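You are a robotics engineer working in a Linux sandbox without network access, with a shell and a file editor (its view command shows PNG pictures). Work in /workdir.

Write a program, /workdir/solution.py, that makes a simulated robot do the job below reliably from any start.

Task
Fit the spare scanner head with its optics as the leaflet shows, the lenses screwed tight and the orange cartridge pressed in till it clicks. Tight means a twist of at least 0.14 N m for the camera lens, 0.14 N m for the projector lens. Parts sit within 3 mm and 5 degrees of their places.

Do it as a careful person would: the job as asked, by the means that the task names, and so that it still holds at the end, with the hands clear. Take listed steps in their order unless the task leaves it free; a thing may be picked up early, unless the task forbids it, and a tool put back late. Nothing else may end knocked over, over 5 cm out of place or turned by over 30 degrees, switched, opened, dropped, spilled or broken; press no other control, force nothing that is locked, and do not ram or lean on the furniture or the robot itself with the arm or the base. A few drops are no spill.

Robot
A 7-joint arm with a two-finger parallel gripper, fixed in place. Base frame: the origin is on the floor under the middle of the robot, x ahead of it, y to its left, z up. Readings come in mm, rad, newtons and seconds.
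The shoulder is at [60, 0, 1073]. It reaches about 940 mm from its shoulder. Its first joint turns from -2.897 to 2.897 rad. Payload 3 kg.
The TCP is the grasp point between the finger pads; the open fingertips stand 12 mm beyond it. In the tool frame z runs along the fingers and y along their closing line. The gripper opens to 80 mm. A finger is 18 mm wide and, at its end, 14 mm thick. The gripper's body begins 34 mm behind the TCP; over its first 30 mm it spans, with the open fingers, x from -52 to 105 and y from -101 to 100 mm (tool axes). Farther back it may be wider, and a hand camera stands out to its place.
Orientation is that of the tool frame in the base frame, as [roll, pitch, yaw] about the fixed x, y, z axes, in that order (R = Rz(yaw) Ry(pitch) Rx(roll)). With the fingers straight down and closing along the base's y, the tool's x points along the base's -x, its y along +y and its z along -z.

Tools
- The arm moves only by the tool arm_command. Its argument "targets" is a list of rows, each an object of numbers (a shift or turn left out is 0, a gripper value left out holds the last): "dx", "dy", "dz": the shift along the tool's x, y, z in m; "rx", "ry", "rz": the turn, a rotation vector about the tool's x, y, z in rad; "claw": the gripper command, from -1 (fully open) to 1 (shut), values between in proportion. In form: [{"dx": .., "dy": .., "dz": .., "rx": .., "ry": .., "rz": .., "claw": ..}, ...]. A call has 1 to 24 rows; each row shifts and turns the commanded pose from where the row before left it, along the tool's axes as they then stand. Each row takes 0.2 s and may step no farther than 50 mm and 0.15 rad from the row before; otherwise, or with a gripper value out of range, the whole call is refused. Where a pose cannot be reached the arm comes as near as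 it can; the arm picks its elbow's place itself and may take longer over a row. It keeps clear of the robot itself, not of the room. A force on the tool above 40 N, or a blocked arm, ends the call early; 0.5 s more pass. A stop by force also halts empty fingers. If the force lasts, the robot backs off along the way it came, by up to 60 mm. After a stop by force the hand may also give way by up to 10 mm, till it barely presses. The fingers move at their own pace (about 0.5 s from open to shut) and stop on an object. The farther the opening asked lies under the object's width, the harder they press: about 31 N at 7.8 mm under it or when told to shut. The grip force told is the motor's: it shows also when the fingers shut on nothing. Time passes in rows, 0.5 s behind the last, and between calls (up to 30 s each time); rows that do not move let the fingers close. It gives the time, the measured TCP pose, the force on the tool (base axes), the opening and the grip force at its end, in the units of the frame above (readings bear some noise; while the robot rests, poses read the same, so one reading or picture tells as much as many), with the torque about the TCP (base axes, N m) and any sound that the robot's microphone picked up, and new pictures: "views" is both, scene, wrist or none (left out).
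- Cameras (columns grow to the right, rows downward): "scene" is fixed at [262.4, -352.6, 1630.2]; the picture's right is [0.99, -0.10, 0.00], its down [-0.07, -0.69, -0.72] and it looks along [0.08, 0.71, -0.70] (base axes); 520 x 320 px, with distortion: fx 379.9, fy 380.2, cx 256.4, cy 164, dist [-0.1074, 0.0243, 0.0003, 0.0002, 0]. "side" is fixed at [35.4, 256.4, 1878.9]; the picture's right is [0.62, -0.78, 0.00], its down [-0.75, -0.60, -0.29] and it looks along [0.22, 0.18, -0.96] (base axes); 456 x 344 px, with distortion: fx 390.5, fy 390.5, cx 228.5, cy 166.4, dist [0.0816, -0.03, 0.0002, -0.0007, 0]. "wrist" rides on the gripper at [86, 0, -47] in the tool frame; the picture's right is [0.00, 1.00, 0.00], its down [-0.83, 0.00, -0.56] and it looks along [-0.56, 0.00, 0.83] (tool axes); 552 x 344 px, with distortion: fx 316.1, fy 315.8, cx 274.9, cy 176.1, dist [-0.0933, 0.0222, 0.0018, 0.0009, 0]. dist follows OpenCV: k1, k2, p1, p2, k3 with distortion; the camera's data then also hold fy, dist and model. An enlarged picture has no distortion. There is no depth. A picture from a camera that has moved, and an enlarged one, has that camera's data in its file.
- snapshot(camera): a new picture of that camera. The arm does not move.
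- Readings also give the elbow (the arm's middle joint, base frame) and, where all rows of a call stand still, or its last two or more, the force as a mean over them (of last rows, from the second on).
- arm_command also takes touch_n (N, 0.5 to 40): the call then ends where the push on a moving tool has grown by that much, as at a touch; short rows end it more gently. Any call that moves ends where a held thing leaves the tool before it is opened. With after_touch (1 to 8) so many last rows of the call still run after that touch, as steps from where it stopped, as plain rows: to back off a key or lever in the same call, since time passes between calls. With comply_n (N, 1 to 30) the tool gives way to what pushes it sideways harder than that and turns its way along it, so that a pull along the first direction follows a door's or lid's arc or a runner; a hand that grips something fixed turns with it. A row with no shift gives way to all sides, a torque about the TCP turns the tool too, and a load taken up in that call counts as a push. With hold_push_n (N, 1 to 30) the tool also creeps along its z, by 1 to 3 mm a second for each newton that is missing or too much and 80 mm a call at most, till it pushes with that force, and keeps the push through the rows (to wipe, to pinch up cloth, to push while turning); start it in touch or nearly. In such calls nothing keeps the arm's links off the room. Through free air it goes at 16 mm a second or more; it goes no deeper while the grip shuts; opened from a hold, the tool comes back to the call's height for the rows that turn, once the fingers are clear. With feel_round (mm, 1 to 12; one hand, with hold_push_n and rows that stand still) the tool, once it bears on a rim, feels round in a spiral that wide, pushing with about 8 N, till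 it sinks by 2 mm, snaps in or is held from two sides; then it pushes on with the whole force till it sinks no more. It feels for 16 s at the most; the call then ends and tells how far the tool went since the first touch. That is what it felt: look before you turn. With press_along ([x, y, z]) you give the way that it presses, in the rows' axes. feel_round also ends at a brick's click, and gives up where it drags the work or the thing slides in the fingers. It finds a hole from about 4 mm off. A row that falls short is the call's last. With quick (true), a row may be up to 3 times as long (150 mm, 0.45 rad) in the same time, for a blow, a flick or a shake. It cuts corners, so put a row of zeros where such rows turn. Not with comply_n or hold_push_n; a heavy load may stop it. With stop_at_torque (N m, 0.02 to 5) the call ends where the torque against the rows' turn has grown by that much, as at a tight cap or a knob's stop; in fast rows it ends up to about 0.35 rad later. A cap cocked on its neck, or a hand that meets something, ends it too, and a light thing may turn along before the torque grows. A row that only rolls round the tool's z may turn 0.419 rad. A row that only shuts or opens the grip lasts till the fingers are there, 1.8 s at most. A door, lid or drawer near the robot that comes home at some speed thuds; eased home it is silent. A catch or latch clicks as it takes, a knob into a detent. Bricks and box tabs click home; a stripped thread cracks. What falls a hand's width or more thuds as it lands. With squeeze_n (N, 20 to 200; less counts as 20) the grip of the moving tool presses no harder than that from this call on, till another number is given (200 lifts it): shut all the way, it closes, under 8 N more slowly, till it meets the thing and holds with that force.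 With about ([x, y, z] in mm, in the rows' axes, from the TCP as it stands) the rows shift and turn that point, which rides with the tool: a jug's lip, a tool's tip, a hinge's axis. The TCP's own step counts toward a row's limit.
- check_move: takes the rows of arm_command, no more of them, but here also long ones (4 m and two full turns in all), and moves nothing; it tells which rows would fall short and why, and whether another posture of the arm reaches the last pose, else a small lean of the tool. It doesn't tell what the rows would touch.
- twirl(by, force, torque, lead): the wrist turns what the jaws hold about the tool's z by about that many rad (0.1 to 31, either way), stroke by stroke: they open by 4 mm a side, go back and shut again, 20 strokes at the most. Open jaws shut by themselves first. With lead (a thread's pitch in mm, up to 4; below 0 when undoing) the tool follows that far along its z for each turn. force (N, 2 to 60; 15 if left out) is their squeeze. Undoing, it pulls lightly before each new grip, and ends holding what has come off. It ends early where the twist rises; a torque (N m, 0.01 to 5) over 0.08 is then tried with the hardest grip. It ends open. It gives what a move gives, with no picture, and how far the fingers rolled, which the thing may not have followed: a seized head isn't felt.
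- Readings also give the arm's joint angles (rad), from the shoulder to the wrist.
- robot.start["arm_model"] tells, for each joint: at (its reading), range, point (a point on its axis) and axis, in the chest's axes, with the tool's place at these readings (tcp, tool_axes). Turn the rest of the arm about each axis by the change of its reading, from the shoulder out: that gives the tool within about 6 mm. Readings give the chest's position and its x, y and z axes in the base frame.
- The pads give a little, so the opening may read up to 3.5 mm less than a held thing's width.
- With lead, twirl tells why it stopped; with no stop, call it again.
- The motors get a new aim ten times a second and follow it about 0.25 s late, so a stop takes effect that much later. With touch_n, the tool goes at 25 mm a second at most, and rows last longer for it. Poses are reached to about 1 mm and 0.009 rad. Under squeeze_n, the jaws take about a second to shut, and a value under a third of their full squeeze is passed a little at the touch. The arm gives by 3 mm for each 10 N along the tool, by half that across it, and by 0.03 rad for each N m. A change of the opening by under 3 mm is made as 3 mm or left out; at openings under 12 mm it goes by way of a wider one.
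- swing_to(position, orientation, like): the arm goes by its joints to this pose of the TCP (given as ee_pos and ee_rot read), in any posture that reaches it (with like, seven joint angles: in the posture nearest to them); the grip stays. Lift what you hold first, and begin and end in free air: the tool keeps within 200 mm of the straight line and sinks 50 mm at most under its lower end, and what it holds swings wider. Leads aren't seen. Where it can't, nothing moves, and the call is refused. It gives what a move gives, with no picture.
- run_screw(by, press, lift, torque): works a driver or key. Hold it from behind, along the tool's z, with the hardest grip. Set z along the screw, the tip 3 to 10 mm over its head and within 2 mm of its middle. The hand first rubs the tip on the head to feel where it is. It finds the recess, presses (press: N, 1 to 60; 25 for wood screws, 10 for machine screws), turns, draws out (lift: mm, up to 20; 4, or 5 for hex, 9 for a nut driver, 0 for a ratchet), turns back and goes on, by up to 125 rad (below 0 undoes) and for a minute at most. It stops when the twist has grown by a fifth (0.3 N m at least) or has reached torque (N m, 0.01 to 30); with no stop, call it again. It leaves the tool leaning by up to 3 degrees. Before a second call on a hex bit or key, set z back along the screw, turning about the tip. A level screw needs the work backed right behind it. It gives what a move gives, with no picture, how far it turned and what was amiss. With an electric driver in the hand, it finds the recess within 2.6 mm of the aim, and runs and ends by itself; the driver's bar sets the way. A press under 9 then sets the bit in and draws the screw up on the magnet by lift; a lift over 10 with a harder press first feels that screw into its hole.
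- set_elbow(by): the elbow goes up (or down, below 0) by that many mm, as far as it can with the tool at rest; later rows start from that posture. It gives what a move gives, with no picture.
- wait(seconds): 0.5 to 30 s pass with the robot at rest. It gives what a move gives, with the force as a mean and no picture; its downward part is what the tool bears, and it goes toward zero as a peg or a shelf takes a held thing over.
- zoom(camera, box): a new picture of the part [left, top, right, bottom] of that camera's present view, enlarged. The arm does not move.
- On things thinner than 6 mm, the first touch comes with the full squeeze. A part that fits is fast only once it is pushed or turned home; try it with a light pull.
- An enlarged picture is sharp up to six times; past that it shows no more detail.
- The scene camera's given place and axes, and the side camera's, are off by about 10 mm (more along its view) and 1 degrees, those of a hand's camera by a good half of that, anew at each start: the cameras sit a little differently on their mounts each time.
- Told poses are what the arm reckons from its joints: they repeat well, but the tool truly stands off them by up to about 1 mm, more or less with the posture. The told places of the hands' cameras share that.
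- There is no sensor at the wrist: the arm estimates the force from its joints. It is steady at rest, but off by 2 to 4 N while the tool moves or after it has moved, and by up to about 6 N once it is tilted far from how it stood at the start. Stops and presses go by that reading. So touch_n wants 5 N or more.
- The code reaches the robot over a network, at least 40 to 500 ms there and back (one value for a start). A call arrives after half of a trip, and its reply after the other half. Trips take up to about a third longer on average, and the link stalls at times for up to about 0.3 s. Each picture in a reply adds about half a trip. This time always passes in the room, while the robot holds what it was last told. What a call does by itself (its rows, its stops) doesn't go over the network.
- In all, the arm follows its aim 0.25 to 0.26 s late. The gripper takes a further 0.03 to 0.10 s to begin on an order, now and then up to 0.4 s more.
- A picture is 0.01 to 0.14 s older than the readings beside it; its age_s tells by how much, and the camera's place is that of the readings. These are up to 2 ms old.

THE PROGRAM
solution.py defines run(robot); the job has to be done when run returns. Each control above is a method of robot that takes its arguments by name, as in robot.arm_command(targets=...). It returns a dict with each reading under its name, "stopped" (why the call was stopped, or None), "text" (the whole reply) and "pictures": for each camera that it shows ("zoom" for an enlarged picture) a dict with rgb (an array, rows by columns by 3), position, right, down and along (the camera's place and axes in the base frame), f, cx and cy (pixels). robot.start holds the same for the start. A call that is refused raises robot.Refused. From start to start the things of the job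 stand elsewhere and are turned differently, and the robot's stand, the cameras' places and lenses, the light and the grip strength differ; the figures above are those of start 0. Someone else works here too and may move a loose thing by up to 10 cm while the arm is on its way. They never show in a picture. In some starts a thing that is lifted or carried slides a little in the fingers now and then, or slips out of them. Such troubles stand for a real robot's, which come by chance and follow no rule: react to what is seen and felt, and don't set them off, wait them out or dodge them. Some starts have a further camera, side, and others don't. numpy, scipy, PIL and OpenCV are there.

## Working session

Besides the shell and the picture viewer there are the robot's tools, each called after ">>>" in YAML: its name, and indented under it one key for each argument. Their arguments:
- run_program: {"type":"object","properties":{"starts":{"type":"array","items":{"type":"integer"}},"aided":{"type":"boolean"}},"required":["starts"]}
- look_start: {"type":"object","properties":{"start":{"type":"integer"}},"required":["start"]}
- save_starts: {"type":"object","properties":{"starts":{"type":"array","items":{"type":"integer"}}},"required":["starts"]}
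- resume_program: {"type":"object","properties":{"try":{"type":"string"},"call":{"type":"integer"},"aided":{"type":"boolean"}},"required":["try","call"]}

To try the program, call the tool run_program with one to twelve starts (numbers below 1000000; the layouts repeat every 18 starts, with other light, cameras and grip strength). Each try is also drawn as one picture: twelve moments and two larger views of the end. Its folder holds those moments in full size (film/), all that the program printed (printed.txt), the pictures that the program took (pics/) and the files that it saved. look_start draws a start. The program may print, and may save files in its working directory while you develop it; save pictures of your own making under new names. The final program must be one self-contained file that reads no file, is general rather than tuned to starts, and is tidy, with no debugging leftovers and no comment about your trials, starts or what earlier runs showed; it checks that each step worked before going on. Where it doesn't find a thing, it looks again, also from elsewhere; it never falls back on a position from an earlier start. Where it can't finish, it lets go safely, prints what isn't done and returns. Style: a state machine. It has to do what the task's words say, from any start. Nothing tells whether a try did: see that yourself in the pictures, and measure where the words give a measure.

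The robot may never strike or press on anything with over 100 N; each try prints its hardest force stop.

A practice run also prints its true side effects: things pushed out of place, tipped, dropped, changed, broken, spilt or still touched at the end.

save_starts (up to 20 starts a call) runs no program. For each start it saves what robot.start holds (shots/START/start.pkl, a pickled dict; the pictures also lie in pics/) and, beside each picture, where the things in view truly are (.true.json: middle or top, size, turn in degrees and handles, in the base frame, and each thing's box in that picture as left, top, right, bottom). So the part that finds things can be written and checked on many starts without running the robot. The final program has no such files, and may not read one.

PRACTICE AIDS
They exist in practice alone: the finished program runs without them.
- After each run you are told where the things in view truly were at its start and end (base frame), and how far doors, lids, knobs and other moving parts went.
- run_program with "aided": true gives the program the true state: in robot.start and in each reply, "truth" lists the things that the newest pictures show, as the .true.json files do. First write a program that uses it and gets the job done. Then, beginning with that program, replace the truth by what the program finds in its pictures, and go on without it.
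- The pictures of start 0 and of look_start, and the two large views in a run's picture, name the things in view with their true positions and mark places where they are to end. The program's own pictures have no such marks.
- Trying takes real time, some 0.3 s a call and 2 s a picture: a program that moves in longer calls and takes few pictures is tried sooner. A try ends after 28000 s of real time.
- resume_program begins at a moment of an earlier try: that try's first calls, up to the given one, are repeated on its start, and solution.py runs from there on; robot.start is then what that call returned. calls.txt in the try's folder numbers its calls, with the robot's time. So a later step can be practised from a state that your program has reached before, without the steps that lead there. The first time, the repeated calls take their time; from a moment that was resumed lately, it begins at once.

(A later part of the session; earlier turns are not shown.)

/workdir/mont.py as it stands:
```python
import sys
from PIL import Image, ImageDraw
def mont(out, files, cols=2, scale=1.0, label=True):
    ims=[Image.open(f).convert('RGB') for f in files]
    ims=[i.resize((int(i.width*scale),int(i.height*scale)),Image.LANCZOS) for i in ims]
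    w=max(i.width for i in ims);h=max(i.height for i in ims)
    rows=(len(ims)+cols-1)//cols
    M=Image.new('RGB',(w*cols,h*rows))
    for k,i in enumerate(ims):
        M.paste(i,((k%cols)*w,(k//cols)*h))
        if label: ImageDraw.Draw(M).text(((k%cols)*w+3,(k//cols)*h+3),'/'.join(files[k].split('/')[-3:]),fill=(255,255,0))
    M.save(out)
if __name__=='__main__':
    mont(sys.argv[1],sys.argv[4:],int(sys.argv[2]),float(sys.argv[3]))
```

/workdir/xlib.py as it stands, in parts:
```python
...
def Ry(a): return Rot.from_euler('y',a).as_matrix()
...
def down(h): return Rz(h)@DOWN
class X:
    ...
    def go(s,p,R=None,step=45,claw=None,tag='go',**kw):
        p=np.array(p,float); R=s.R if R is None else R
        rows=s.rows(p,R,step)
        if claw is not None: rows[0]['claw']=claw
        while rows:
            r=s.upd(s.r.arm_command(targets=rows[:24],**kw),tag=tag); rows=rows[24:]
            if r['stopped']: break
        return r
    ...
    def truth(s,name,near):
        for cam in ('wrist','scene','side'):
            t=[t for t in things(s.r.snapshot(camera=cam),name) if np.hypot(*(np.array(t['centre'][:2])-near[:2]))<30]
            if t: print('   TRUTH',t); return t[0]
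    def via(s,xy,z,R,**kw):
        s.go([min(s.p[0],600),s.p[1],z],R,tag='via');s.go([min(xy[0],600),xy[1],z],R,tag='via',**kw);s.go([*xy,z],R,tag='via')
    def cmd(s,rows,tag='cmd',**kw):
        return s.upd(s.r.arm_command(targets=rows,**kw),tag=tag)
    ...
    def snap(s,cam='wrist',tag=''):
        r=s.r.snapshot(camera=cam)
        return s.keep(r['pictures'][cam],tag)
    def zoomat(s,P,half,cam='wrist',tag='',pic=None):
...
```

View /workdir/v/a.png

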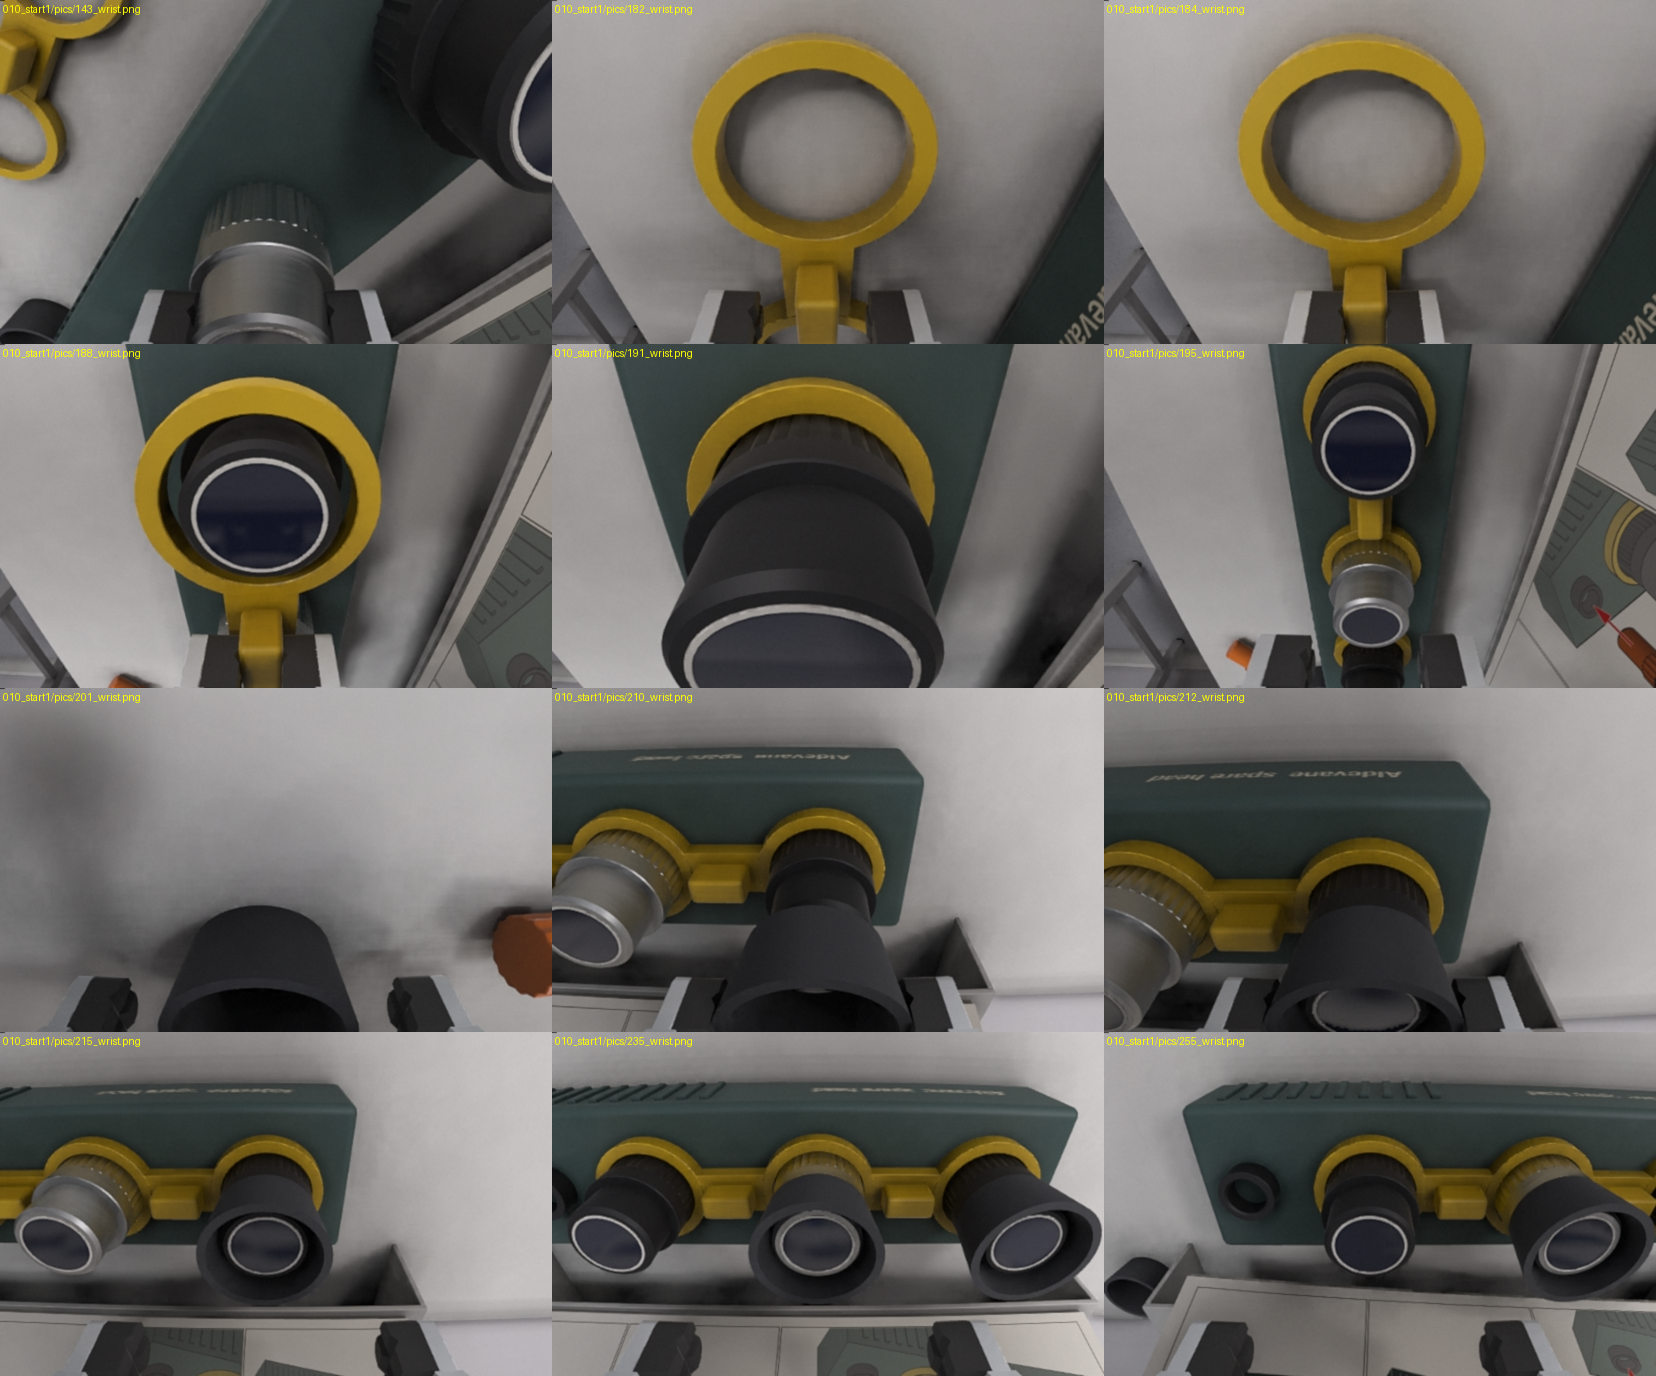

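```bash
cd /workdir; grep " 32[345]\.[0-9] s" runs/010_start1/calls.txt; cat > e8.py <<'EOF'
def tool(yaw,tilt): return down(yaw)@Ry(tilt)
def run(robot):
    x=X(robot); D=down(0); P=np.array([600.,-165.9])
    x.via([462,-186],900,down(-np.pi/4),claw=-.1)
    x.go([462,-186,780]); x.go([462,-186,755],down(-np.pi/4),step=10); x.cmd([dict(claw=1)],tag='shut')
    x.go([462,-186,800]); x.go([480,-330,800],down(1.5)); x.go([480,-330,800],down(np.pi-.01)); x.go([480,-330,765])
    x.go([480,-330,750],step=3,touch_n=6,tag='put'); x.cmd([dict(claw=-.1)]); x.go([480,-330,850]); x.go([480,-330,850],down(1.5)); x.go([480,-330,850],D)
    t=x.truth('cartridge',np.array([480,-330])); c=np.array(t['centre']); a=np.radians(t['yaw']); a=np.array([np.cos(a),np.sin(a),0])
    cap=c-13*a; yaw=np.arctan2(a[1],a[0])
    R=tool(yaw,-.38); print(R)
    x.go([cap[0],cap[1],800],R); x.go(np.r_[cap[:2],752]-R[:,2]*5,R,step=8,touch_n=8,tag='down'); x.snap(tag='pre'); x.snap('scene')
    x.cmd([dict(claw=1)],tag='shut'); x.go([cap[0],cap[1],820]); R2=tool(0,1.02)
    x.go([480,-330,820],R2,tag='tilt'); print(x.last['joint angles']); x.truth('cartridge',np.array([480,-330]))
    x.go([480,-330,785],R2); x.go([480,-330,765],R2,step=3,touch_n=6,tag='put'); x.snap(tag='stand'); x.zoomat(x.p+[50,0,50],200,'scene')
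    x.cmd([dict(claw=-.3)],tag='open'); x.go(x.p+[0,0,60],R2); x.go([480,-330,880],D); x.snap(tag='hover')
    t=x.truth('cartridge',np.array([480,-330])); c=np.array(t['centre'])
    x.go([c[0],c[1],800],D); x.go([c[0],c[1],778],D,step=8,tag='down'); x.cmd([dict(claw=1)],tag='shut'); x.snap(tag='held')
    x.go([c[0],c[1],900]); G=down(.7); x.go([*P,900],G); x.go([P[0]+2.5,P[1],852],G); x.snap(tag='over')
    x.go([P[0]+2.5,P[1],830],G,step=3,touch_n=8,tag='ins')
    x.cmd([{}]*3,hold_push_n=15,feel_round=4,tag='feel'); x.truth('cartridge',P)
    x.cmd([{}]*10,hold_push_n=25,tag='push'); x.truth('cartridge',P)
    x.cmd([dict(dz=.002)]*6,touch_n=30,tag='push2'); x.truth('cartridge',P)
    x.cmd([dict(claw=.15)],tag='open'); x.go([*P,900]); x.snap(tag='done'); x.truth('cartridge',P)
EOF
cat xlib.py e8.py > solution.py
```

```text
195 323.1 s arm_command
196 324.0 s arm_command
197 324.1 s snapshot
198 325.9 s arm_command
```

```bash
cd /workdir && ls && cat xlib.py && cat e8.py && cat geo.py && cat t3.py
```

```text
cal1.npy
e1.py
e2.py
e3.py
e4.py
e5.py
e6.py
e7.py
e8.py
geo.py
last.sh
mont.py
pics
runs
shots
solution.py
start0
t1.py
t2.py
t3.py
t4.py
t5.py
v
xlib.py
import numpy as np, pickle, time
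from scipy.spatial.transform import Rotation as Rot
np.set_printoptions(precision=3,suppress=True,linewidth=200)
def Rz(a): return Rot.from_euler('z',a).as_matrix()
def Ry(a): return Rot.from_euler('y',a).as_matrix()
def Rx(a): return Rot.from_euler('x',a).as_matrix()
DOWN=np.diag([-1.,1,-1])
def down(h): return Rz(h)@DOWN
class X:
    def __init__(s,robot):
        s.r=robot; s.last=robot.start; s.log=[]
    def upd(s,r,show=True,tag=''):
        if 'ee_pos' in r: s.last=r
        if show:
            print(tag,'t',r.get('t'),'p',r.get('ee_pos'),'rot',r.get('ee_rot'),'F',r.get('ft_force'),'T',r.get('ft_torque'),'w',r.get('width'),r.get('finger_force'),'q7',r['joint angles'][6],(r.get('stopped') or '')[:90])
            extra=[l for l in r['text'].split('\n') if l.split(':')[0] not in ('t','ee_pos','ee_rot','ft_force','ft_torque','width','finger_force','joint angles','elbow','chest position','chest axes')]
            extra=[l for l in extra if not l.startswith(('joints allow','stopped in','mean force','stops so far'))]
            if extra: print('    >>',extra)
        return r
    @property
    def p(s): return np.array(s.last['ee_pos'],float)
    @property
    def R(s): return Rot.from_euler('xyz',s.last['ee_rot']).as_matrix()
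    def rows(s,p,R,step=45,astep=0.14,n=None):
        p0,R0=s.p,s.R
        rv=Rot.from_matrix(R0.T@R).as_rotvec()
        n=n or max(1,int(np.ceil(max(np.linalg.norm(p-p0)/step,np.linalg.norm(rv)/astep))))
        out=[];Rc=R0
        for k in range(n):
            d=Rc.T@(p-p0)/n/1000
            out.append(dict(dx=d[0],dy=d[1],dz=d[2],rx=rv[0]/n,ry=rv[1]/n,rz=rv[2]/n))
            Rc=Rc@Rot.from_rotvec(rv/n).as_matrix()
        return [{k:float(v) for k,v in o.items()} for o in out]
    def go(s,p,R=None,step=45,claw=None,tag='go',**kw):
        p=np.array(p,float); R=s.R if R is None else R
        rows=s.rows(p,R,step)
        if claw is not None: rows[0]['claw']=claw
        while rows:
            r=s.upd(s.r.arm_command(targets=rows[:24],**kw),tag=tag); rows=rows[24:]
            if r['stopped']: break
        return r
    def fine(s,p,R,tol=.35,n=4):
        s.go(p,R)
        for k in range(n):
            if np.linalg.norm((s.p-p)[:2])<tol: break
            s.go(p,R,tag='  fine')
    def truth(s,name,near):
        for cam in ('wrist','scene','side'):
            t=[t for t in things(s.r.snapshot(camera=cam),name) if np.hypot(*(np.array(t['centre'][:2])-near[:2]))<30]
            if t: print('   TRUTH',t); return t[0]
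    def via(s,xy,z,R,**kw):
        s.go([min(s.p[0],600),s.p[1],z],R,tag='via');s.go([min(xy[0],600),xy[1],z],R,tag='via',**kw);s.go([*xy,z],R,tag='via')
    def cmd(s,rows,tag='cmd',**kw):
        return s.upd(s.r.arm_command(targets=rows,**kw),tag=tag)
    def swing(s,p,R,**kw):
        return s.upd(s.r.swing_to(position=[float(v) for v in p],orientation=[float(v) for v in Rot.from_matrix(R).as_euler('xyz')],**kw),tag='swing')
    def keep(s,pic,tag):
        s.log.append(dict(tag=tag,pic=pic,p=s.p,R=s.R,q=s.last['joint angles'],w=s.last['width']))
        pickle.dump(s.log,open('log.pkl','wb'))
        return pic
    def snap(s,cam='wrist',tag=''):
        r=s.r.snapshot(camera=cam)
        return s.keep(r['pictures'][cam],tag)
    def zoomat(s,P,half,cam='wrist',tag='',pic=None):
        if cam=='wrist':
            R=s.R; c=s.p+R@[86,0,-47.4]; ax=R@np.array([[0,1,0],[-.8266,0,-.5628],[-.5628,0,.8266]]).T
            pic=s.r.start['pictures'].get('wrist',dict(f=316.1,cx=274.9,cy=176.1,rgb=np.zeros((344,552,3))))
        else:
            pic=pic or s.r.start['pictures'][cam]; c=pic['position']; ax=np.array([pic['right'],pic['down'],pic['along']]).T
        v=ax.T@(np.array(P)-c); u=v[:2]/v[2]*pic['f']+[pic['cx'],pic['cy']]
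        H,W=pic['rgb'].shape[:2]
        hh=max(half/v[2]*pic['f'],H/12); hw=hh*W/H
        u[0]=np.clip(u[0],hw,W-hw);u[1]=np.clip(u[1],hh,H-hh)
        r=s.r.zoom(camera=cam,box=[float(u[0]-hw),float(u[1]-hh),float(u[0]+hw),float(u[1]+hh)])
        return s.keep(r['pictures']['zoom'],tag)
def things(r,name):
    return [t for t in r['truth'] if name in t['name']]
def tool(yaw,tilt): return down(yaw)@Ry(tilt)
def run(robot):
    x=X(robot); D=down(0); P=np.array([600.,-165.9])
    x.via([462,-186],900,down(-np.pi/4),claw=-.1)
    x.go([462,-186,780]); x.go([462,-186,755],down(-np.pi/4),step=10); x.cmd([dict(claw=1)],tag='shut')
    x.go([462,-186,800]); x.go([480,-330,800],down(1.5)); x.go([480,-330,800],down(np.pi-.01)); x.go([480,-330,765])
    x.go([480,-330,750],step=3,touch_n=6,tag='put'); x.cmd([dict(claw=-.1)]); x.go([480,-330,850]); x.go([480,-330,850],down(1.5)); x.go([480,-330,850],D)
    t=x.truth('cartridge',np.array([480,-330])); c=np.array(t['centre']); a=np.radians(t['yaw']); a=np.array([np.cos(a),np.sin(a),0])
    cap=c-13*a; yaw=np.arctan2(a[1],a[0])
    R=tool(yaw,-.38); print(R)
    x.go([cap[0],cap[1],800],R); x.go(np.r_[cap[:2],752]-R[:,2]*5,R,step=8,touch_n=8,tag='down'); x.snap(tag='pre'); x.snap('scene')
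    x.cmd([dict(claw=1)],tag='shut'); x.go([cap[0],cap[1],820]); R2=tool(0,1.02)
    x.go([480,-330,820],R2,tag='tilt'); print(x.last['joint angles']); x.truth('cartridge',np.array([480,-330]))
    x.go([480,-330,785],R2); x.go([480,-330,765],R2,step=3,touch_n=6,tag='put'); x.snap(tag='stand'); x.zoomat(x.p+[50,0,50],200,'scene')
    x.cmd([dict(claw=-.3)],tag='open'); x.go(x.p+[0,0,60],R2); x.go([480,-330,880],D); x.snap(tag='hover')
    t=x.truth('cartridge',np.array([480,-330])); c=np.array(t['centre'])
    x.go([c[0],c[1],800],D); x.go([c[0],c[1],778],D,step=8,tag='down'); x.cmd([dict(claw=1)],tag='shut'); x.snap(tag='held')
    x.go([c[0],c[1],900]); G=down(.7); x.go([*P,900],G); x.go([P[0]+2.5,P[1],852],G); x.snap(tag='over')
    x.go([P[0]+2.5,P[1],830],G,step=3,touch_n=8,tag='ins')
    x.cmd([{}]*3,hold_push_n=15,feel_round=4,tag='feel'); x.truth('cartridge',P)
    x.cmd([{}]*10,hold_push_n=25,tag='push'); x.truth('cartridge',P)
    x.cmd([dict(dz=.002)]*6,touch_n=30,tag='push2'); x.truth('cartridge',P)
    x.cmd([dict(claw=.15)],tag='open'); x.go([*P,900]); x.snap(tag='done'); x.truth('cartridge',P)
import numpy as np, cv2, pickle
from scipy.spatial.transform import Rotation as Rot
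from scipy.optimize import least_squares
from scipy.ndimage import map_coordinates, gaussian_filter
np.set_printoptions(precision=3,suppress=True,linewidth=200)
C0=np.array([86,0,-47.4]); A0=np.array([[0,1,0],[-.8266,0,-.5628],[-.5628,0,.8266]]).T
def cam(e,cal):
    R=e['R']; c=e['p']+R@(C0+cal[:3]); A=R@Rot.from_rotvec(cal[3:6]).as_matrix()@A0
    return c,A
def proj(pic,c,A,P):
    v=(np.atleast_2d(P)-c)@A; x=v[:,0]/v[:,2]; y=v[:,1]/v[:,2]
    if 'dist' in pic:
        k1,k2,p1,p2,k3=pic['dist']; r2=x*x+y*y; g=1+k1*r2+k2*r2*r2
        x,y=x*g+2*p1*x*y+p2*(r2+2*x*x), y*g+p1*(r2+2*y*y)+2*p2*x*y
    return np.stack([pic['f']*x+pic['cx'],pic.get('fy',pic['f'])*y+pic['cy']],1)
def rect(pic,c,A,z,x0,y0,half,res):
    n=int(2*half/res); g=(np.arange(n)-(n-1)/2)*res
    X,Y=np.meshgrid(x0+g,y0-g)
    uv=proj(pic,c,A,np.stack([X.ravel(),Y.ravel(),np.full(X.size,z)],1)).astype('f4').reshape(n,n,2)
    return cv2.remap(pic['rgb'],uv[...,0],uv[...,1],cv2.INTER_LINEAR)
def circ(c,r,n=72):
    a=np.arange(n)*2*np.pi/n
    return np.array(c)+r*np.stack([np.cos(a),np.sin(a),0*a],1)
def edges(img,uv,nrm,span,sign):
    s=np.arange(-span,span+.01,.25)
    P=uv[:,None]+s[None,:,None]*nrm[:,None]
    v=map_coordinates(img,[P[...,1],P[...,0]],order=1,mode='constant',cval=np.nan)
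    g=np.gradient(v,axis=1)*sign; ok=np.isfinite(g).all(1); g=np.nan_to_num(g)
    g=gaussian_filter(g,(0,2))
    k=np.clip(g.argmax(1),1,len(s)-2); i=np.arange(len(k))
    a,b,c=g[i,k-1],g[i,k],g[i,k+1]; d=np.clip((a-c)/(2*(a-2*b+c)-1e-9),-1,1)
    return uv+(s[k]+d*.25)[:,None]*nrm, b*ok
def normals(uv):
    t=np.roll(uv,-1,0)-np.roll(uv,1,0); n=np.stack([t[:,1],-t[:,0]],1); n/=np.linalg.norm(n,axis=1)[:,None]
    return n*np.sign(((uv-uv.mean(0))*n).sum())
from geo import *
L=[e for e in pickle.load(open('runs/007_start1/log.pkl','rb')) if e['tag'].startswith('cal')]
def told(e):
    p=e['pic']; A=np.array([p['right'],p['down'],p['along']]).T
    R=Rot.from_matrix(A@A0.T).as_matrix(); return dict(e,R=R,p=p['position']-R@C0)
def run(L,label):
    x=np.r_[-.3,3.5,4.3,-.009,.005,-.001,600.2,-10.9,90,800,17,13,0,0,np.zeros(3*len(L))]
    for span in (5,2.5):
        pts=[]
        for i,e in enumerate(L):
            c,A=cam(e,x[:6]); c=c+x[14+3*i:17+3*i]; g=e['pic']['rgb'].astype('f4').mean(2); sc=e['pic']['f']/316
            for k in range(3):
                for kind,sg in enumerate((-1,1)):
                    P=[x[6]+x[12]*(k-1),x[7]+x[8]*(k-1),x[9]+x[13]*kind]
                    uv=proj(e['pic'],c,A,circ(P,x[10+kind])); n=normals(uv); q,w=edges(g,uv,n,span*sc*.7,sg); m=w>1.2
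                    if m.sum()>50: pts.append((i,k,kind,q[m],n[m],m,sc))
        def res(x):
            out=[]
            for i,k,kind,q,n,m,sc in pts:
                e=L[i]; c,A=cam(e,x[:6]); c=c+x[14+3*i:17+3*i]
                P=[x[6]+x[12]*(k-1),x[7]+x[8]*(k-1),x[9]+x[13]*kind]
                out.append(((proj(e['pic'],c,A,circ(P,x[10+kind]))[m]-q)*n).sum(1)/sc**.5)
            out.append(x[14:]/.3*3)
            return np.concatenate(out)
        s=least_squares(res,x,loss='soft_l1',f_scale=.5); x=s.x
    print(label,x[:14],np.median(abs(s.fun)),'view sd',x[14:].reshape(-1,3).std(0)); return x
run([e for e in L if e['tag']=='cal'],'raw ee ')
x=run([told(e) for e in L if e['tag']=='cal'],'raw cam')
run([e for e in L if e['tag']=='calz'],'zoom ee ')
run([told(e) for e in L if e['tag']=='calz'],'zoom cam')
x=run(L,'all ee')
np.save('cal1.npy',x[:6])
for e in L[::2]: t=told(e); print(t['p']-e['p'],Rot.from_matrix(t['R']@e['R'].T).as_rotvec())
Z=[e['pic']['rgb'][:344] for e in L if e['tag']=='calz']
Z=[(255*(z/255.)**.6).astype('u1') for z in Z]
cv2.imwrite('v/a.png',np.vstack([np.hstack([Z[k] for k in (1,2,3)]),np.hstack([Z[k] for k in (7,8,9)])])[...,::-1])
```

>>> resume_program:
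  try: "010_start1"
  call: 196
  aided: true

```text
start 1: the program crashed; ended at 364 s after 29 calls; force stops 0; side effects: so dryer on the floor; picture: runs/011_start1/film.png
truly, at the start (base frame, mm): blue filter middle [629.0, 176.0, 749.0], turned 34.0 degrees; lens hood middle [727.0, -311.0, 754.0], turned 127.0 degrees; blue filter middle [708.0, 389.0, 749.0], turned -46.0 degrees; lens hood middle [541.0, -243.0, 754.0], turned 92.0 degrees; blue filter middle [578.0, 290.0, 749.0], turned -18.0 degrees; lens hood middle [579.0, -353.0, 754.0], turned 24.0 degrees; yellow lens guard middle [479.0, 17.0, 752.0], turned 90.0 degrees; camera lens middle [534.0, 228.0, 765.0], turned 80.0 degrees; projector lens middle [424.0, 220.0, 765.0], turned -84.0 degrees; camera lens middle [703.0, 279.0, 765.0], turned 122.0 degrees; drying cartridge middle [462.0, -186.0, 751.0], turned 135.0 degrees; leaflet middle [741.0, -35.0, 958.0], turned -90.0 degrees; spare scanner head middle [600.0, -35.0, 773.0], turned -90.0 degrees
truly, at the end (base frame, mm): lens hood middle [727.0, -311.0, 754.0], turned 127.0 degrees; lens hood middle [600.0, 80.0, 839.0], turned 45.0 degrees; lens hood middle [600.0, -10.0, 839.0], turned 24.0 degrees; yellow lens guard middle [600.0, -10.0, 807.0], turned 90.0 degrees; camera lens middle [600.0, 80.0, 820.0], turned 80.0 degrees; projector lens middle [600.0, -10.0, 820.0], turned -16.0 degrees; camera lens middle [600.0, -100.0, 820.0], turned -168.0 degrees; drying cartridge middle [219.0, -740.0, 11.0], turned -72.0 degrees; spare scanner head middle [600.0, -35.0, 773.0], turned -90.0 degrees; leaflet middle [743.0, -35.0, 958.0], turned -90.0 degrees
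7, 0.1, -1.4] T [0.02, -0.04, 0.1] w 44.3 0.0 q7 -3.391 
go t 344.2 p [480.0, -330.3, 849.0] rot [3.138, 0.0, -0.005] F [-0.5, -0.3, -1.2] T [0.25, 0.08, 0.04] w 44.3 0.2 q7 -3.522 
go t 347.2 p [480.6, -329.6, 850.7] rot [-3.14, 0.004, -1.646] F [-0.8, 0.0, 0.0] T [0.17, -0.06, 0.02] w 44.3 0.1 q7 -2.042 
go t 350.0 p [479.3, -330.5, 850.1] rot [-3.136, -0.002, 3.14] F [-0.2, 0.5, -0.5] T [0.05, 0.04, 0.0] w 44.3 0.2 q7 -0.651 
   TRUTH [{'name': 'drying cartridge', 'centre': [479.0, -332.0, 751.0], 'size': [24.0, 24.0, 38.0], 'yaw': -72.0, 'tilt': 85, 'foot_top_z': [735.0, 767.0]}]
[[-0.287  0.951  0.115]
 [ 0.883  0.309 -0.353]
 [-0.371  0.    -0.929]]
go t 352.7 p [475.8, -318.6, 799.9] rot [3.14, 0.375, 1.886] F [-0.1, 1.0, -0.4] T [-0.04, 0.01, -0.01] w 44.3 0.1 q7 0.607 
down t 355.1 p [473.8, -319.0, 756.3] rot [-3.138, 0.384, 1.89] F [-0.9, -0.9, -1.2] T [0.29, -0.06, 0.2] w 44.3 0.0 q7 0.62 
shut t 356.2 p [473.8, -319.0, 756.2] rot [-3.138, 0.384, 1.89] F [-1.0, -0.7, -1.2] T [0.32, -0.09, 0.19] w 37.8 43.1 q7 0.62 
go t 357.4 p [475.2, -319.2, 820.5] rot [-3.14, 0.384, 1.89] F [0.5, -1.2, -0.6] T [0.24, 0.0, 0.16] w 0.0 33.2 q7 0.597 stopped in row 2: the held thing left the tool; the commanded pose is now the measured one
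tilt t 360.6 p [480.2, -330.3, 820.0] rot [3.14, -1.021, 3.138] F [-0.1, 1.2, -1.4] T [-0.07, 0.43, 0.13] w 0.0 34.0 q7 -0.501 
    >> ['heard: thud']
[-0.225, 0.927, -0.353, 1.466, -0.204, 1.686, -0.501]
go t 361.6 p [479.7, -330.0, 785.2] rot [-3.138, -1.023, -3.142] F [-0.7, 1.8, -3.8] T [0.05, 0.55, 0.34] w 0.0 33.6 q7 -0.485 
put t 363.6 p [480.4, -330.0, 764.9] rot [-3.14, -1.021, -3.141] F [-2.1, 2.4, -1.5] T [0.11, 0.32, 0.51] w 0.0 33.0 q7 -0.478 
Traceback (most recent call last):
  File "solution.py", line 91, in run
    x.go([480,-330,785],R2); x.go([480,-330,765],R2,step=3,touch_n=6,tag='put'); x.snap(tag='stand'); x.zoomat(x.p+[50,0,50],200,'scene')
                                                                                                      ~~~~~~~~^^^^^^^^^^^^^^^^^^^^^^^^^^^
  File "solution.py", line 69, in zoomat
    pic=pic or s.r.start['pictures'][cam]; c=pic['position']; ax=np.array([pic['right'],pic['down'],pic['along']]).T
               ~~~~~~~~~~~~~~~~~~~~~^^^^^
KeyError: 'scene'
```

```bash
cd /workdir && cat runs/011_start1/printed.txt | cut -c1-260; ls runs/011_start1 runs/011_start1/pics | head -50
```

```text
via t 325.8 p [599.7, -11.1, 899.4] rot [-3.138, 0.004, 2.36] F [1.8, 0.0, -0.8] T [0.12, 0.31, 0.05] w 72.2 0.1 q7 0.724 
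via t 327.6 p [461.6, -186.1, 899.9] rot [3.14, -0.001, 2.356] F [-1.0, 1.7, -1.1] T [-0.04, 0.03, 0.12] w 44.2 0.0 q7 0.349 
via t 328.4 p [462.8, -185.5, 899.6] rot [3.142, -0.001, 2.356] F [-0.6, 1.0, -0.7] T [0.02, 0.0, 0.12] w 44.2 0.1 q7 0.353 
go t 329.6 p [462.1, -186.6, 780.6] rot [3.142, -0.001, 2.356] F [0.3, -0.4, 1.1] T [0.18, 0.01, 0.15] w 44.2 0.1 q7 0.126 
go t 330.7 p [461.7, -186.1, 754.9] rot [3.142, -0.001, 2.356] F [0.2, 0.1, -0.3] T [0.05, 0.12, 0.21] w 44.2 0.1 q7 0.089 
shut t 331.7 p [461.5, -186.1, 754.8] rot [3.142, -0.001, 2.356] F [0.3, 0.2, -0.4] T [0.04, 0.13, 0.22] w 22.3 42.7 q7 0.089 
go t 332.7 p [461.9, -185.3, 800.0] rot [3.142, -0.003, 2.356] F [-0.8, -0.2, -1.0] T [0.08, -0.09, -0.06] w 22.3 43.2 q7 0.161 
go t 336.6 p [480.1, -330.6, 800.1] rot [-3.136, 0.0, -1.646] F [0.0, -0.9, -2.5] T [0.22, 0.08, 0.01] w 22.3 43.0 q7 -2.051 
go t 339.6 p [479.9, -329.8, 800.5] rot [3.136, 0.0, -0.011] F [0.2, 0.2, -0.6] T [0.2, 0.12, -0.02] w 22.3 43.6 q7 -3.447 
go t 340.4 p [480.3, -329.9, 764.4] rot [3.136, 0.0, -0.012] F [-0.6, -0.6, -2.0] T [0.16, -0.05, 0.08] w 22.3 43.0 q7 -3.395 
put t 342.1 p [479.4, -330.5, 754.5] rot [3.136, 0.0, -0.003] F [-1.3, 0.2, -0.3] T [0.02, -0.05, 0.11] w 22.3 43.2 q7 -3.391 stopped in row 5: the force on the tool changed by as much as was asked; the commanded pos
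cmd t 343.1 p [479.4, -330.5, 754.5] rot [3.136, 0.0, -0.005] F [-0.7, 0.1, -1.4] T [0.02, -0.04, 0.1] w 44.3 0.0 q7 -3.391 
go t 344.2 p [480.0, -330.3, 849.0] rot [3.138, 0.0, -0.005] F [-0.5, -0.3, -1.2] T [0.25, 0.08, 0.04] w 44.3 0.2 q7 -3.522 
go t 347.2 p [480.6, -329.6, 850.7] rot [-3.14, 0.004, -1.646] F [-0.8, 0.0, 0.0] T [0.17, -0.06, 0.02] w 44.3 0.1 q7 -2.042 
go t 350.0 p [479.3, -330.5, 850.1] rot [-3.136, -0.002, 3.14] F [-0.2, 0.5, -0.5] T [0.05, 0.04, 0.0] w 44.3 0.2 q7 -0.651 
   TRUTH [{'name': 'drying cartridge', 'centre': [479.0, -332.0, 751.0], 'size': [24.0, 24.0, 38.0], 'yaw': -72.0, 'tilt': 85, 'foot_top_z': [735.0, 767.0]}]
[[-0.287  0.951  0.115]
 [ 0.883  0.309 -0.353]
 [-0.371  0.    -0.929]]
go t 352.7 p [475.8, -318.6, 799.9] rot [3.14, 0.375, 1.886] F [-0.1, 1.0, -0.4] T [-0.04, 0.01, -0.01] w 44.3 0.1 q7 0.607 
down t 355.1 p [473.8, -319.0, 756.3] rot [-3.138, 0.384, 1.89] F [-0.9, -0.9, -1.2] T [0.29, -0.06, 0.2] w 44.3 0.0 q7 0.62 
shut t 356.2 p [473.8, -319.0, 756.2] rot [-3.138, 0.384, 1.89] F [-1.0, -0.7, -1.2] T [0.32, -0.09, 0.19] w 37.8 43.1 q7 0.62 
go t 357.4 p [475.2, -319.2, 820.5] rot [-3.14, 0.384, 1.89] F [0.5, -1.2, -0.6] T [0.24, 0.0, 0.16] w 0.0 33.2 q7 0.597 stopped in row 2: the held thing left the tool; the commanded pose is now the measured one
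tilt t 360.6 p [480.2, -330.3, 820.0] rot [3.14, -1.021, 3.138] F [-0.1, 1.2, -1.4] T [-0.07, 0.43, 0.13] w 0.0 34.0 q7 -0.501 
    >> ['heard: thud']
[-0.225, 0.927, -0.353, 1.466, -0.204, 1.686, -0.501]
go t 361.6 p [479.7, -330.0, 785.2] rot [-3.138, -1.023, -3.142] F [-0.7, 1.8, -3.8] T [0.05, 0.55, 0.34] w 0.0 33.6 q7 -0.485 
put t 363.6 p [480.4, -330.0, 764.9] rot [-3.14, -1.021, -3.141] F [-2.1, 2.4, -1.5] T [0.11, 0.32, 0.51] w 0.0 33.0 q7 -0.478 
Traceback (most recent call last):
  File "solution.py", line 91, in run
    x.go([480,-330,785],R2); x.go([480,-330,765],R2,step=3,touch_n=6,tag='put'); x.snap(tag='stand'); x.zoomat(x.p+[50,0,50],200,'scene')
                                                                                                      ~~~~~~~~^^^^^^^^^^^^^^^^^^^^^^^^^^^
  File "solution.py", line 69, in zoomat
    pic=pic or s.r.start['pictures'][cam]; c=pic['position']; ax=np.array([pic['right'],pic['down'],pic['along']]).T
               ~~~~~~~~~~~~~~~~~~~~~^^^^^
KeyError: 'scene'
runs/011_start1:
calls.txt
film
film.png
log.pkl
pics
printed.txt
solution.py

runs/011_start1/pics:
254_wrist.json
254_wrist.png
257_wrist.json
257_wrist.png
258_scene.json
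258_scene.png
262_wrist.json
262_wrist.png
263_scene.json
263_scene.png
264_side.json
264_side.png
267_wrist.json
267_wrist.png
```

View /workdir/runs/011_start1/film.png

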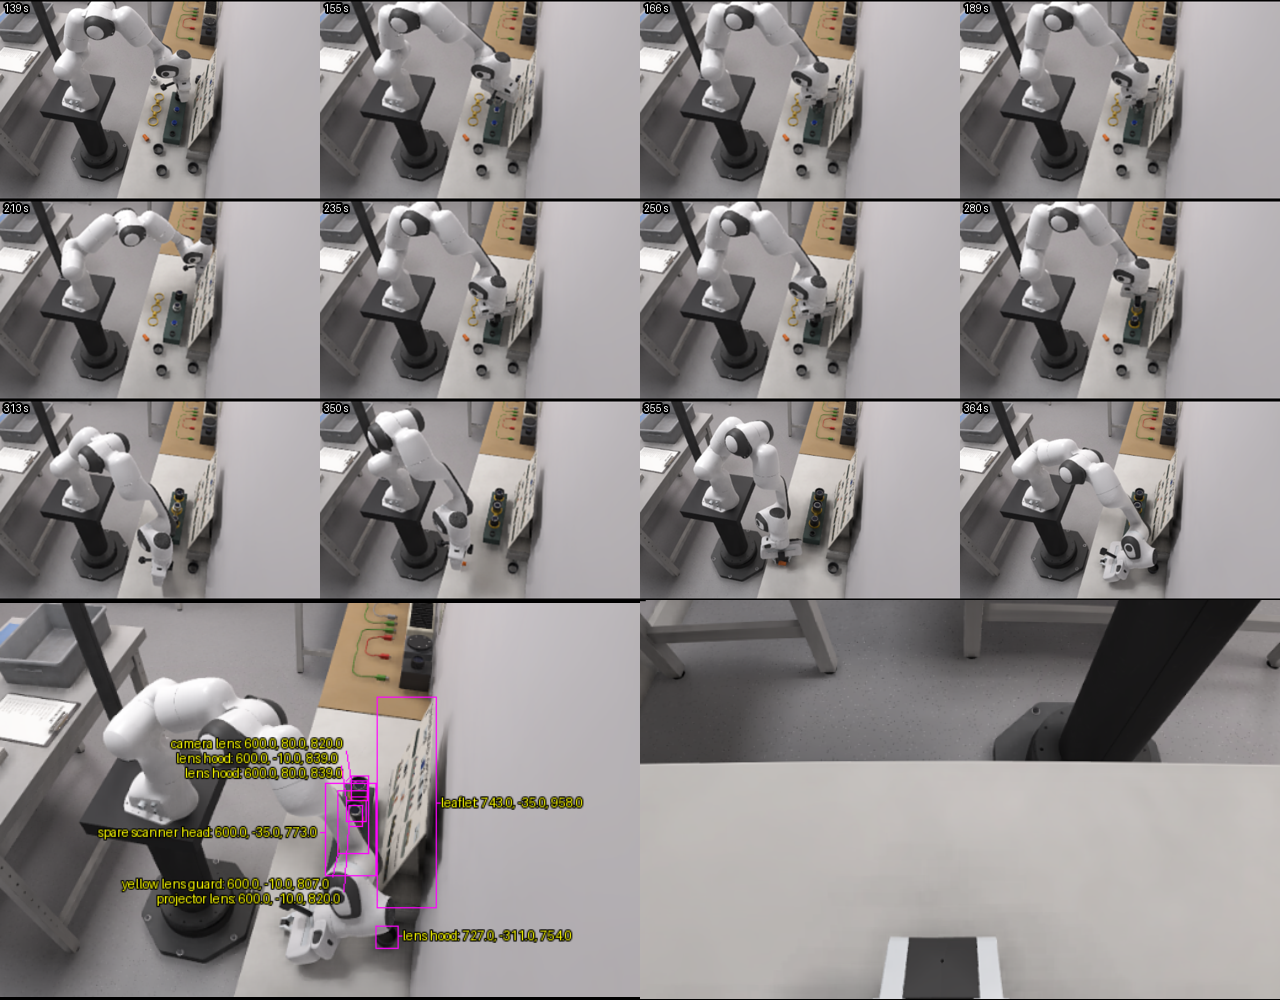

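```bash
cd /workdir && python3 mont.py v/a.png 2 1 runs/011_start1/pics/254_wrist.png runs/011_start1/pics/257_wrist.png runs/011_start1/pics/258_scene.png runs/011_start1/pics/262_wrist.png; for i in $(seq 0 17); do python3 - <<E
import json,glob
seen=set()
for f in glob.glob('shots/$i/pics/*.true.json'):
    d=json.load(open(f)); d=d['things'] if isinstance(d,dict) and 'things' in d else d
    for t in d:
        if 'cartridge' in t['name'] and not seen: print($i,t); seen.add(1)
E
done
```

```text
0 {'name': 'drying cartridge', 'centre': [500.0, 122.0, 751.0], 'size': [24.0, 24.0, 38.0], 'yaw': -119.0, 'tilt': 85, 'foot_top_z': [738.0, 765.0]}
1 {'name': 'drying cartridge', 'centre': [462.0, -186.0, 751.0], 'size': [24.0, 24.0, 38.0], 'yaw': 135.0, 'tilt': 85, 'foot_top_z': [738.0, 765.0], 'box': [0, 47, 37, 89]}
2 {'name': 'drying cartridge', 'centre': [808.0, 227.0, 751.0], 'size': [24.0, 24.0, 38.0], 'yaw': 106.0, 'tilt': 85, 'foot_top_z': [738.0, 765.0], 'box': [314, 268, 337, 284]}
3 {'name': 'drying cartridge', 'centre': [647.0, -320.0, 751.0], 'size': [24.0, 24.0, 38.0], 'yaw': -65.0, 'tilt': 85, 'foot_top_z': [738.0, 765.0], 'box': [226, 233, 257, 255]}
4 {'name': 'drying cartridge', 'centre': [441.0, 231.0, 751.0], 'size': [24.0, 24.0, 38.0], 'yaw': -150.0, 'tilt': 85, 'foot_top_z': [738.0, 765.0], 'box': [169, 277, 191, 298]}
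5 {'name': 'drying cartridge', 'centre': [598.0, 185.0, 751.0], 'size': [24.0, 24.0, 38.0], 'yaw': 170.0, 'tilt': 85, 'foot_top_z': [738.0, 765.0], 'box': [156, 194, 172, 221]}
6 {'name': 'drying cartridge', 'centre': [797.0, 306.0, 751.0], 'size': [24.0, 24.0, 38.0], 'yaw': 84.0, 'tilt': 85, 'foot_top_z': [738.0, 765.0]}
7 {'name': 'drying cartridge', 'centre': [277.0, 329.0, 751.0], 'size': [24.0, 24.0, 38.0], 'yaw': -45.0, 'tilt': 85, 'foot_top_z': [738.0, 765.0], 'box': [165, 62, 201, 101]}
8 {'name': 'drying cartridge', 'centre': [632.0, 122.0, 751.0], 'size': [24.0, 24.0, 38.0], 'yaw': 27.0, 'tilt': 85, 'foot_top_z': [738.0, 765.0], 'box': [126, 316, 148, 336]}
9 {'name': 'drying cartridge', 'centre': [540.0, 163.0, 751.0], 'size': [24.0, 24.0, 38.0], 'yaw': 117.0, 'tilt': 85, 'foot_top_z': [738.0, 765.0], 'box': [141, 342, 163, 359]}
10 {'name': 'drying cartridge', 'centre': [718.0, 126.0, 751.0], 'size': [24.0, 24.0, 38.0], 'yaw': -27.0, 'tilt': 85, 'foot_top_z': [738.0, 765.0]}
11 {'name': 'drying cartridge', 'centre': [708.0, 249.0, 751.0], 'size': [24.0, 24.0, 38.0], 'yaw': -32.0, 'tilt': 85, 'foot_top_z': [738.0, 765.0], 'box': [136, 347, 151, 362]}
12 {'name': 'drying cartridge', 'centre': [345.0, 319.0, 751.0], 'size': [24.0, 24.0, 38.0], 'yaw': 155.0, 'tilt': 85, 'foot_top_z': [738.0, 765.0], 'box': [365, -6, 400, 35]}
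13 {'name': 'drying cartridge', 'centre': [577.0, 132.0, 751.0], 'size': [24.0, 24.0, 38.0], 'yaw': 153.0, 'tilt': 85, 'foot_top_z': [738.0, 765.0], 'box': [156, 202, 182, 234]}
14 {'name': 'drying cartridge', 'centre': [521.0, 350.0, 751.0], 'size': [24.0, 24.0, 38.0], 'yaw': -75.0, 'tilt': 85, 'foot_top_z': [738.0, 765.0], 'box': [334, 123, 366, 144]}
15 {'name': 'drying cartridge', 'centre': [665.0, -442.0, 751.0], 'size': [24.0, 24.0, 38.0], 'yaw': -83.0, 'tilt': 85, 'foot_top_z': [738.0, 765.0], 'box': [46, 171, 77, 188]}
16 {'name': 'drying cartridge', 'centre': [263.0, -660.0, 751.0], 'size': [24.0, 24.0, 38.0], 'yaw': 129.0, 'tilt': 86, 'foot_top_z': [736.0, 767.0], 'box': [84, 168, 114, 189]}
17 {'name': 'drying cartridge', 'centre': [511.0, -188.0, 751.0], 'size': [24.0, 24.0, 38.0], 'yaw': 14.0, 'tilt': 85, 'foot_top_z': [738.0, 765.0], 'box': [24, 136, 60, 171]}
```

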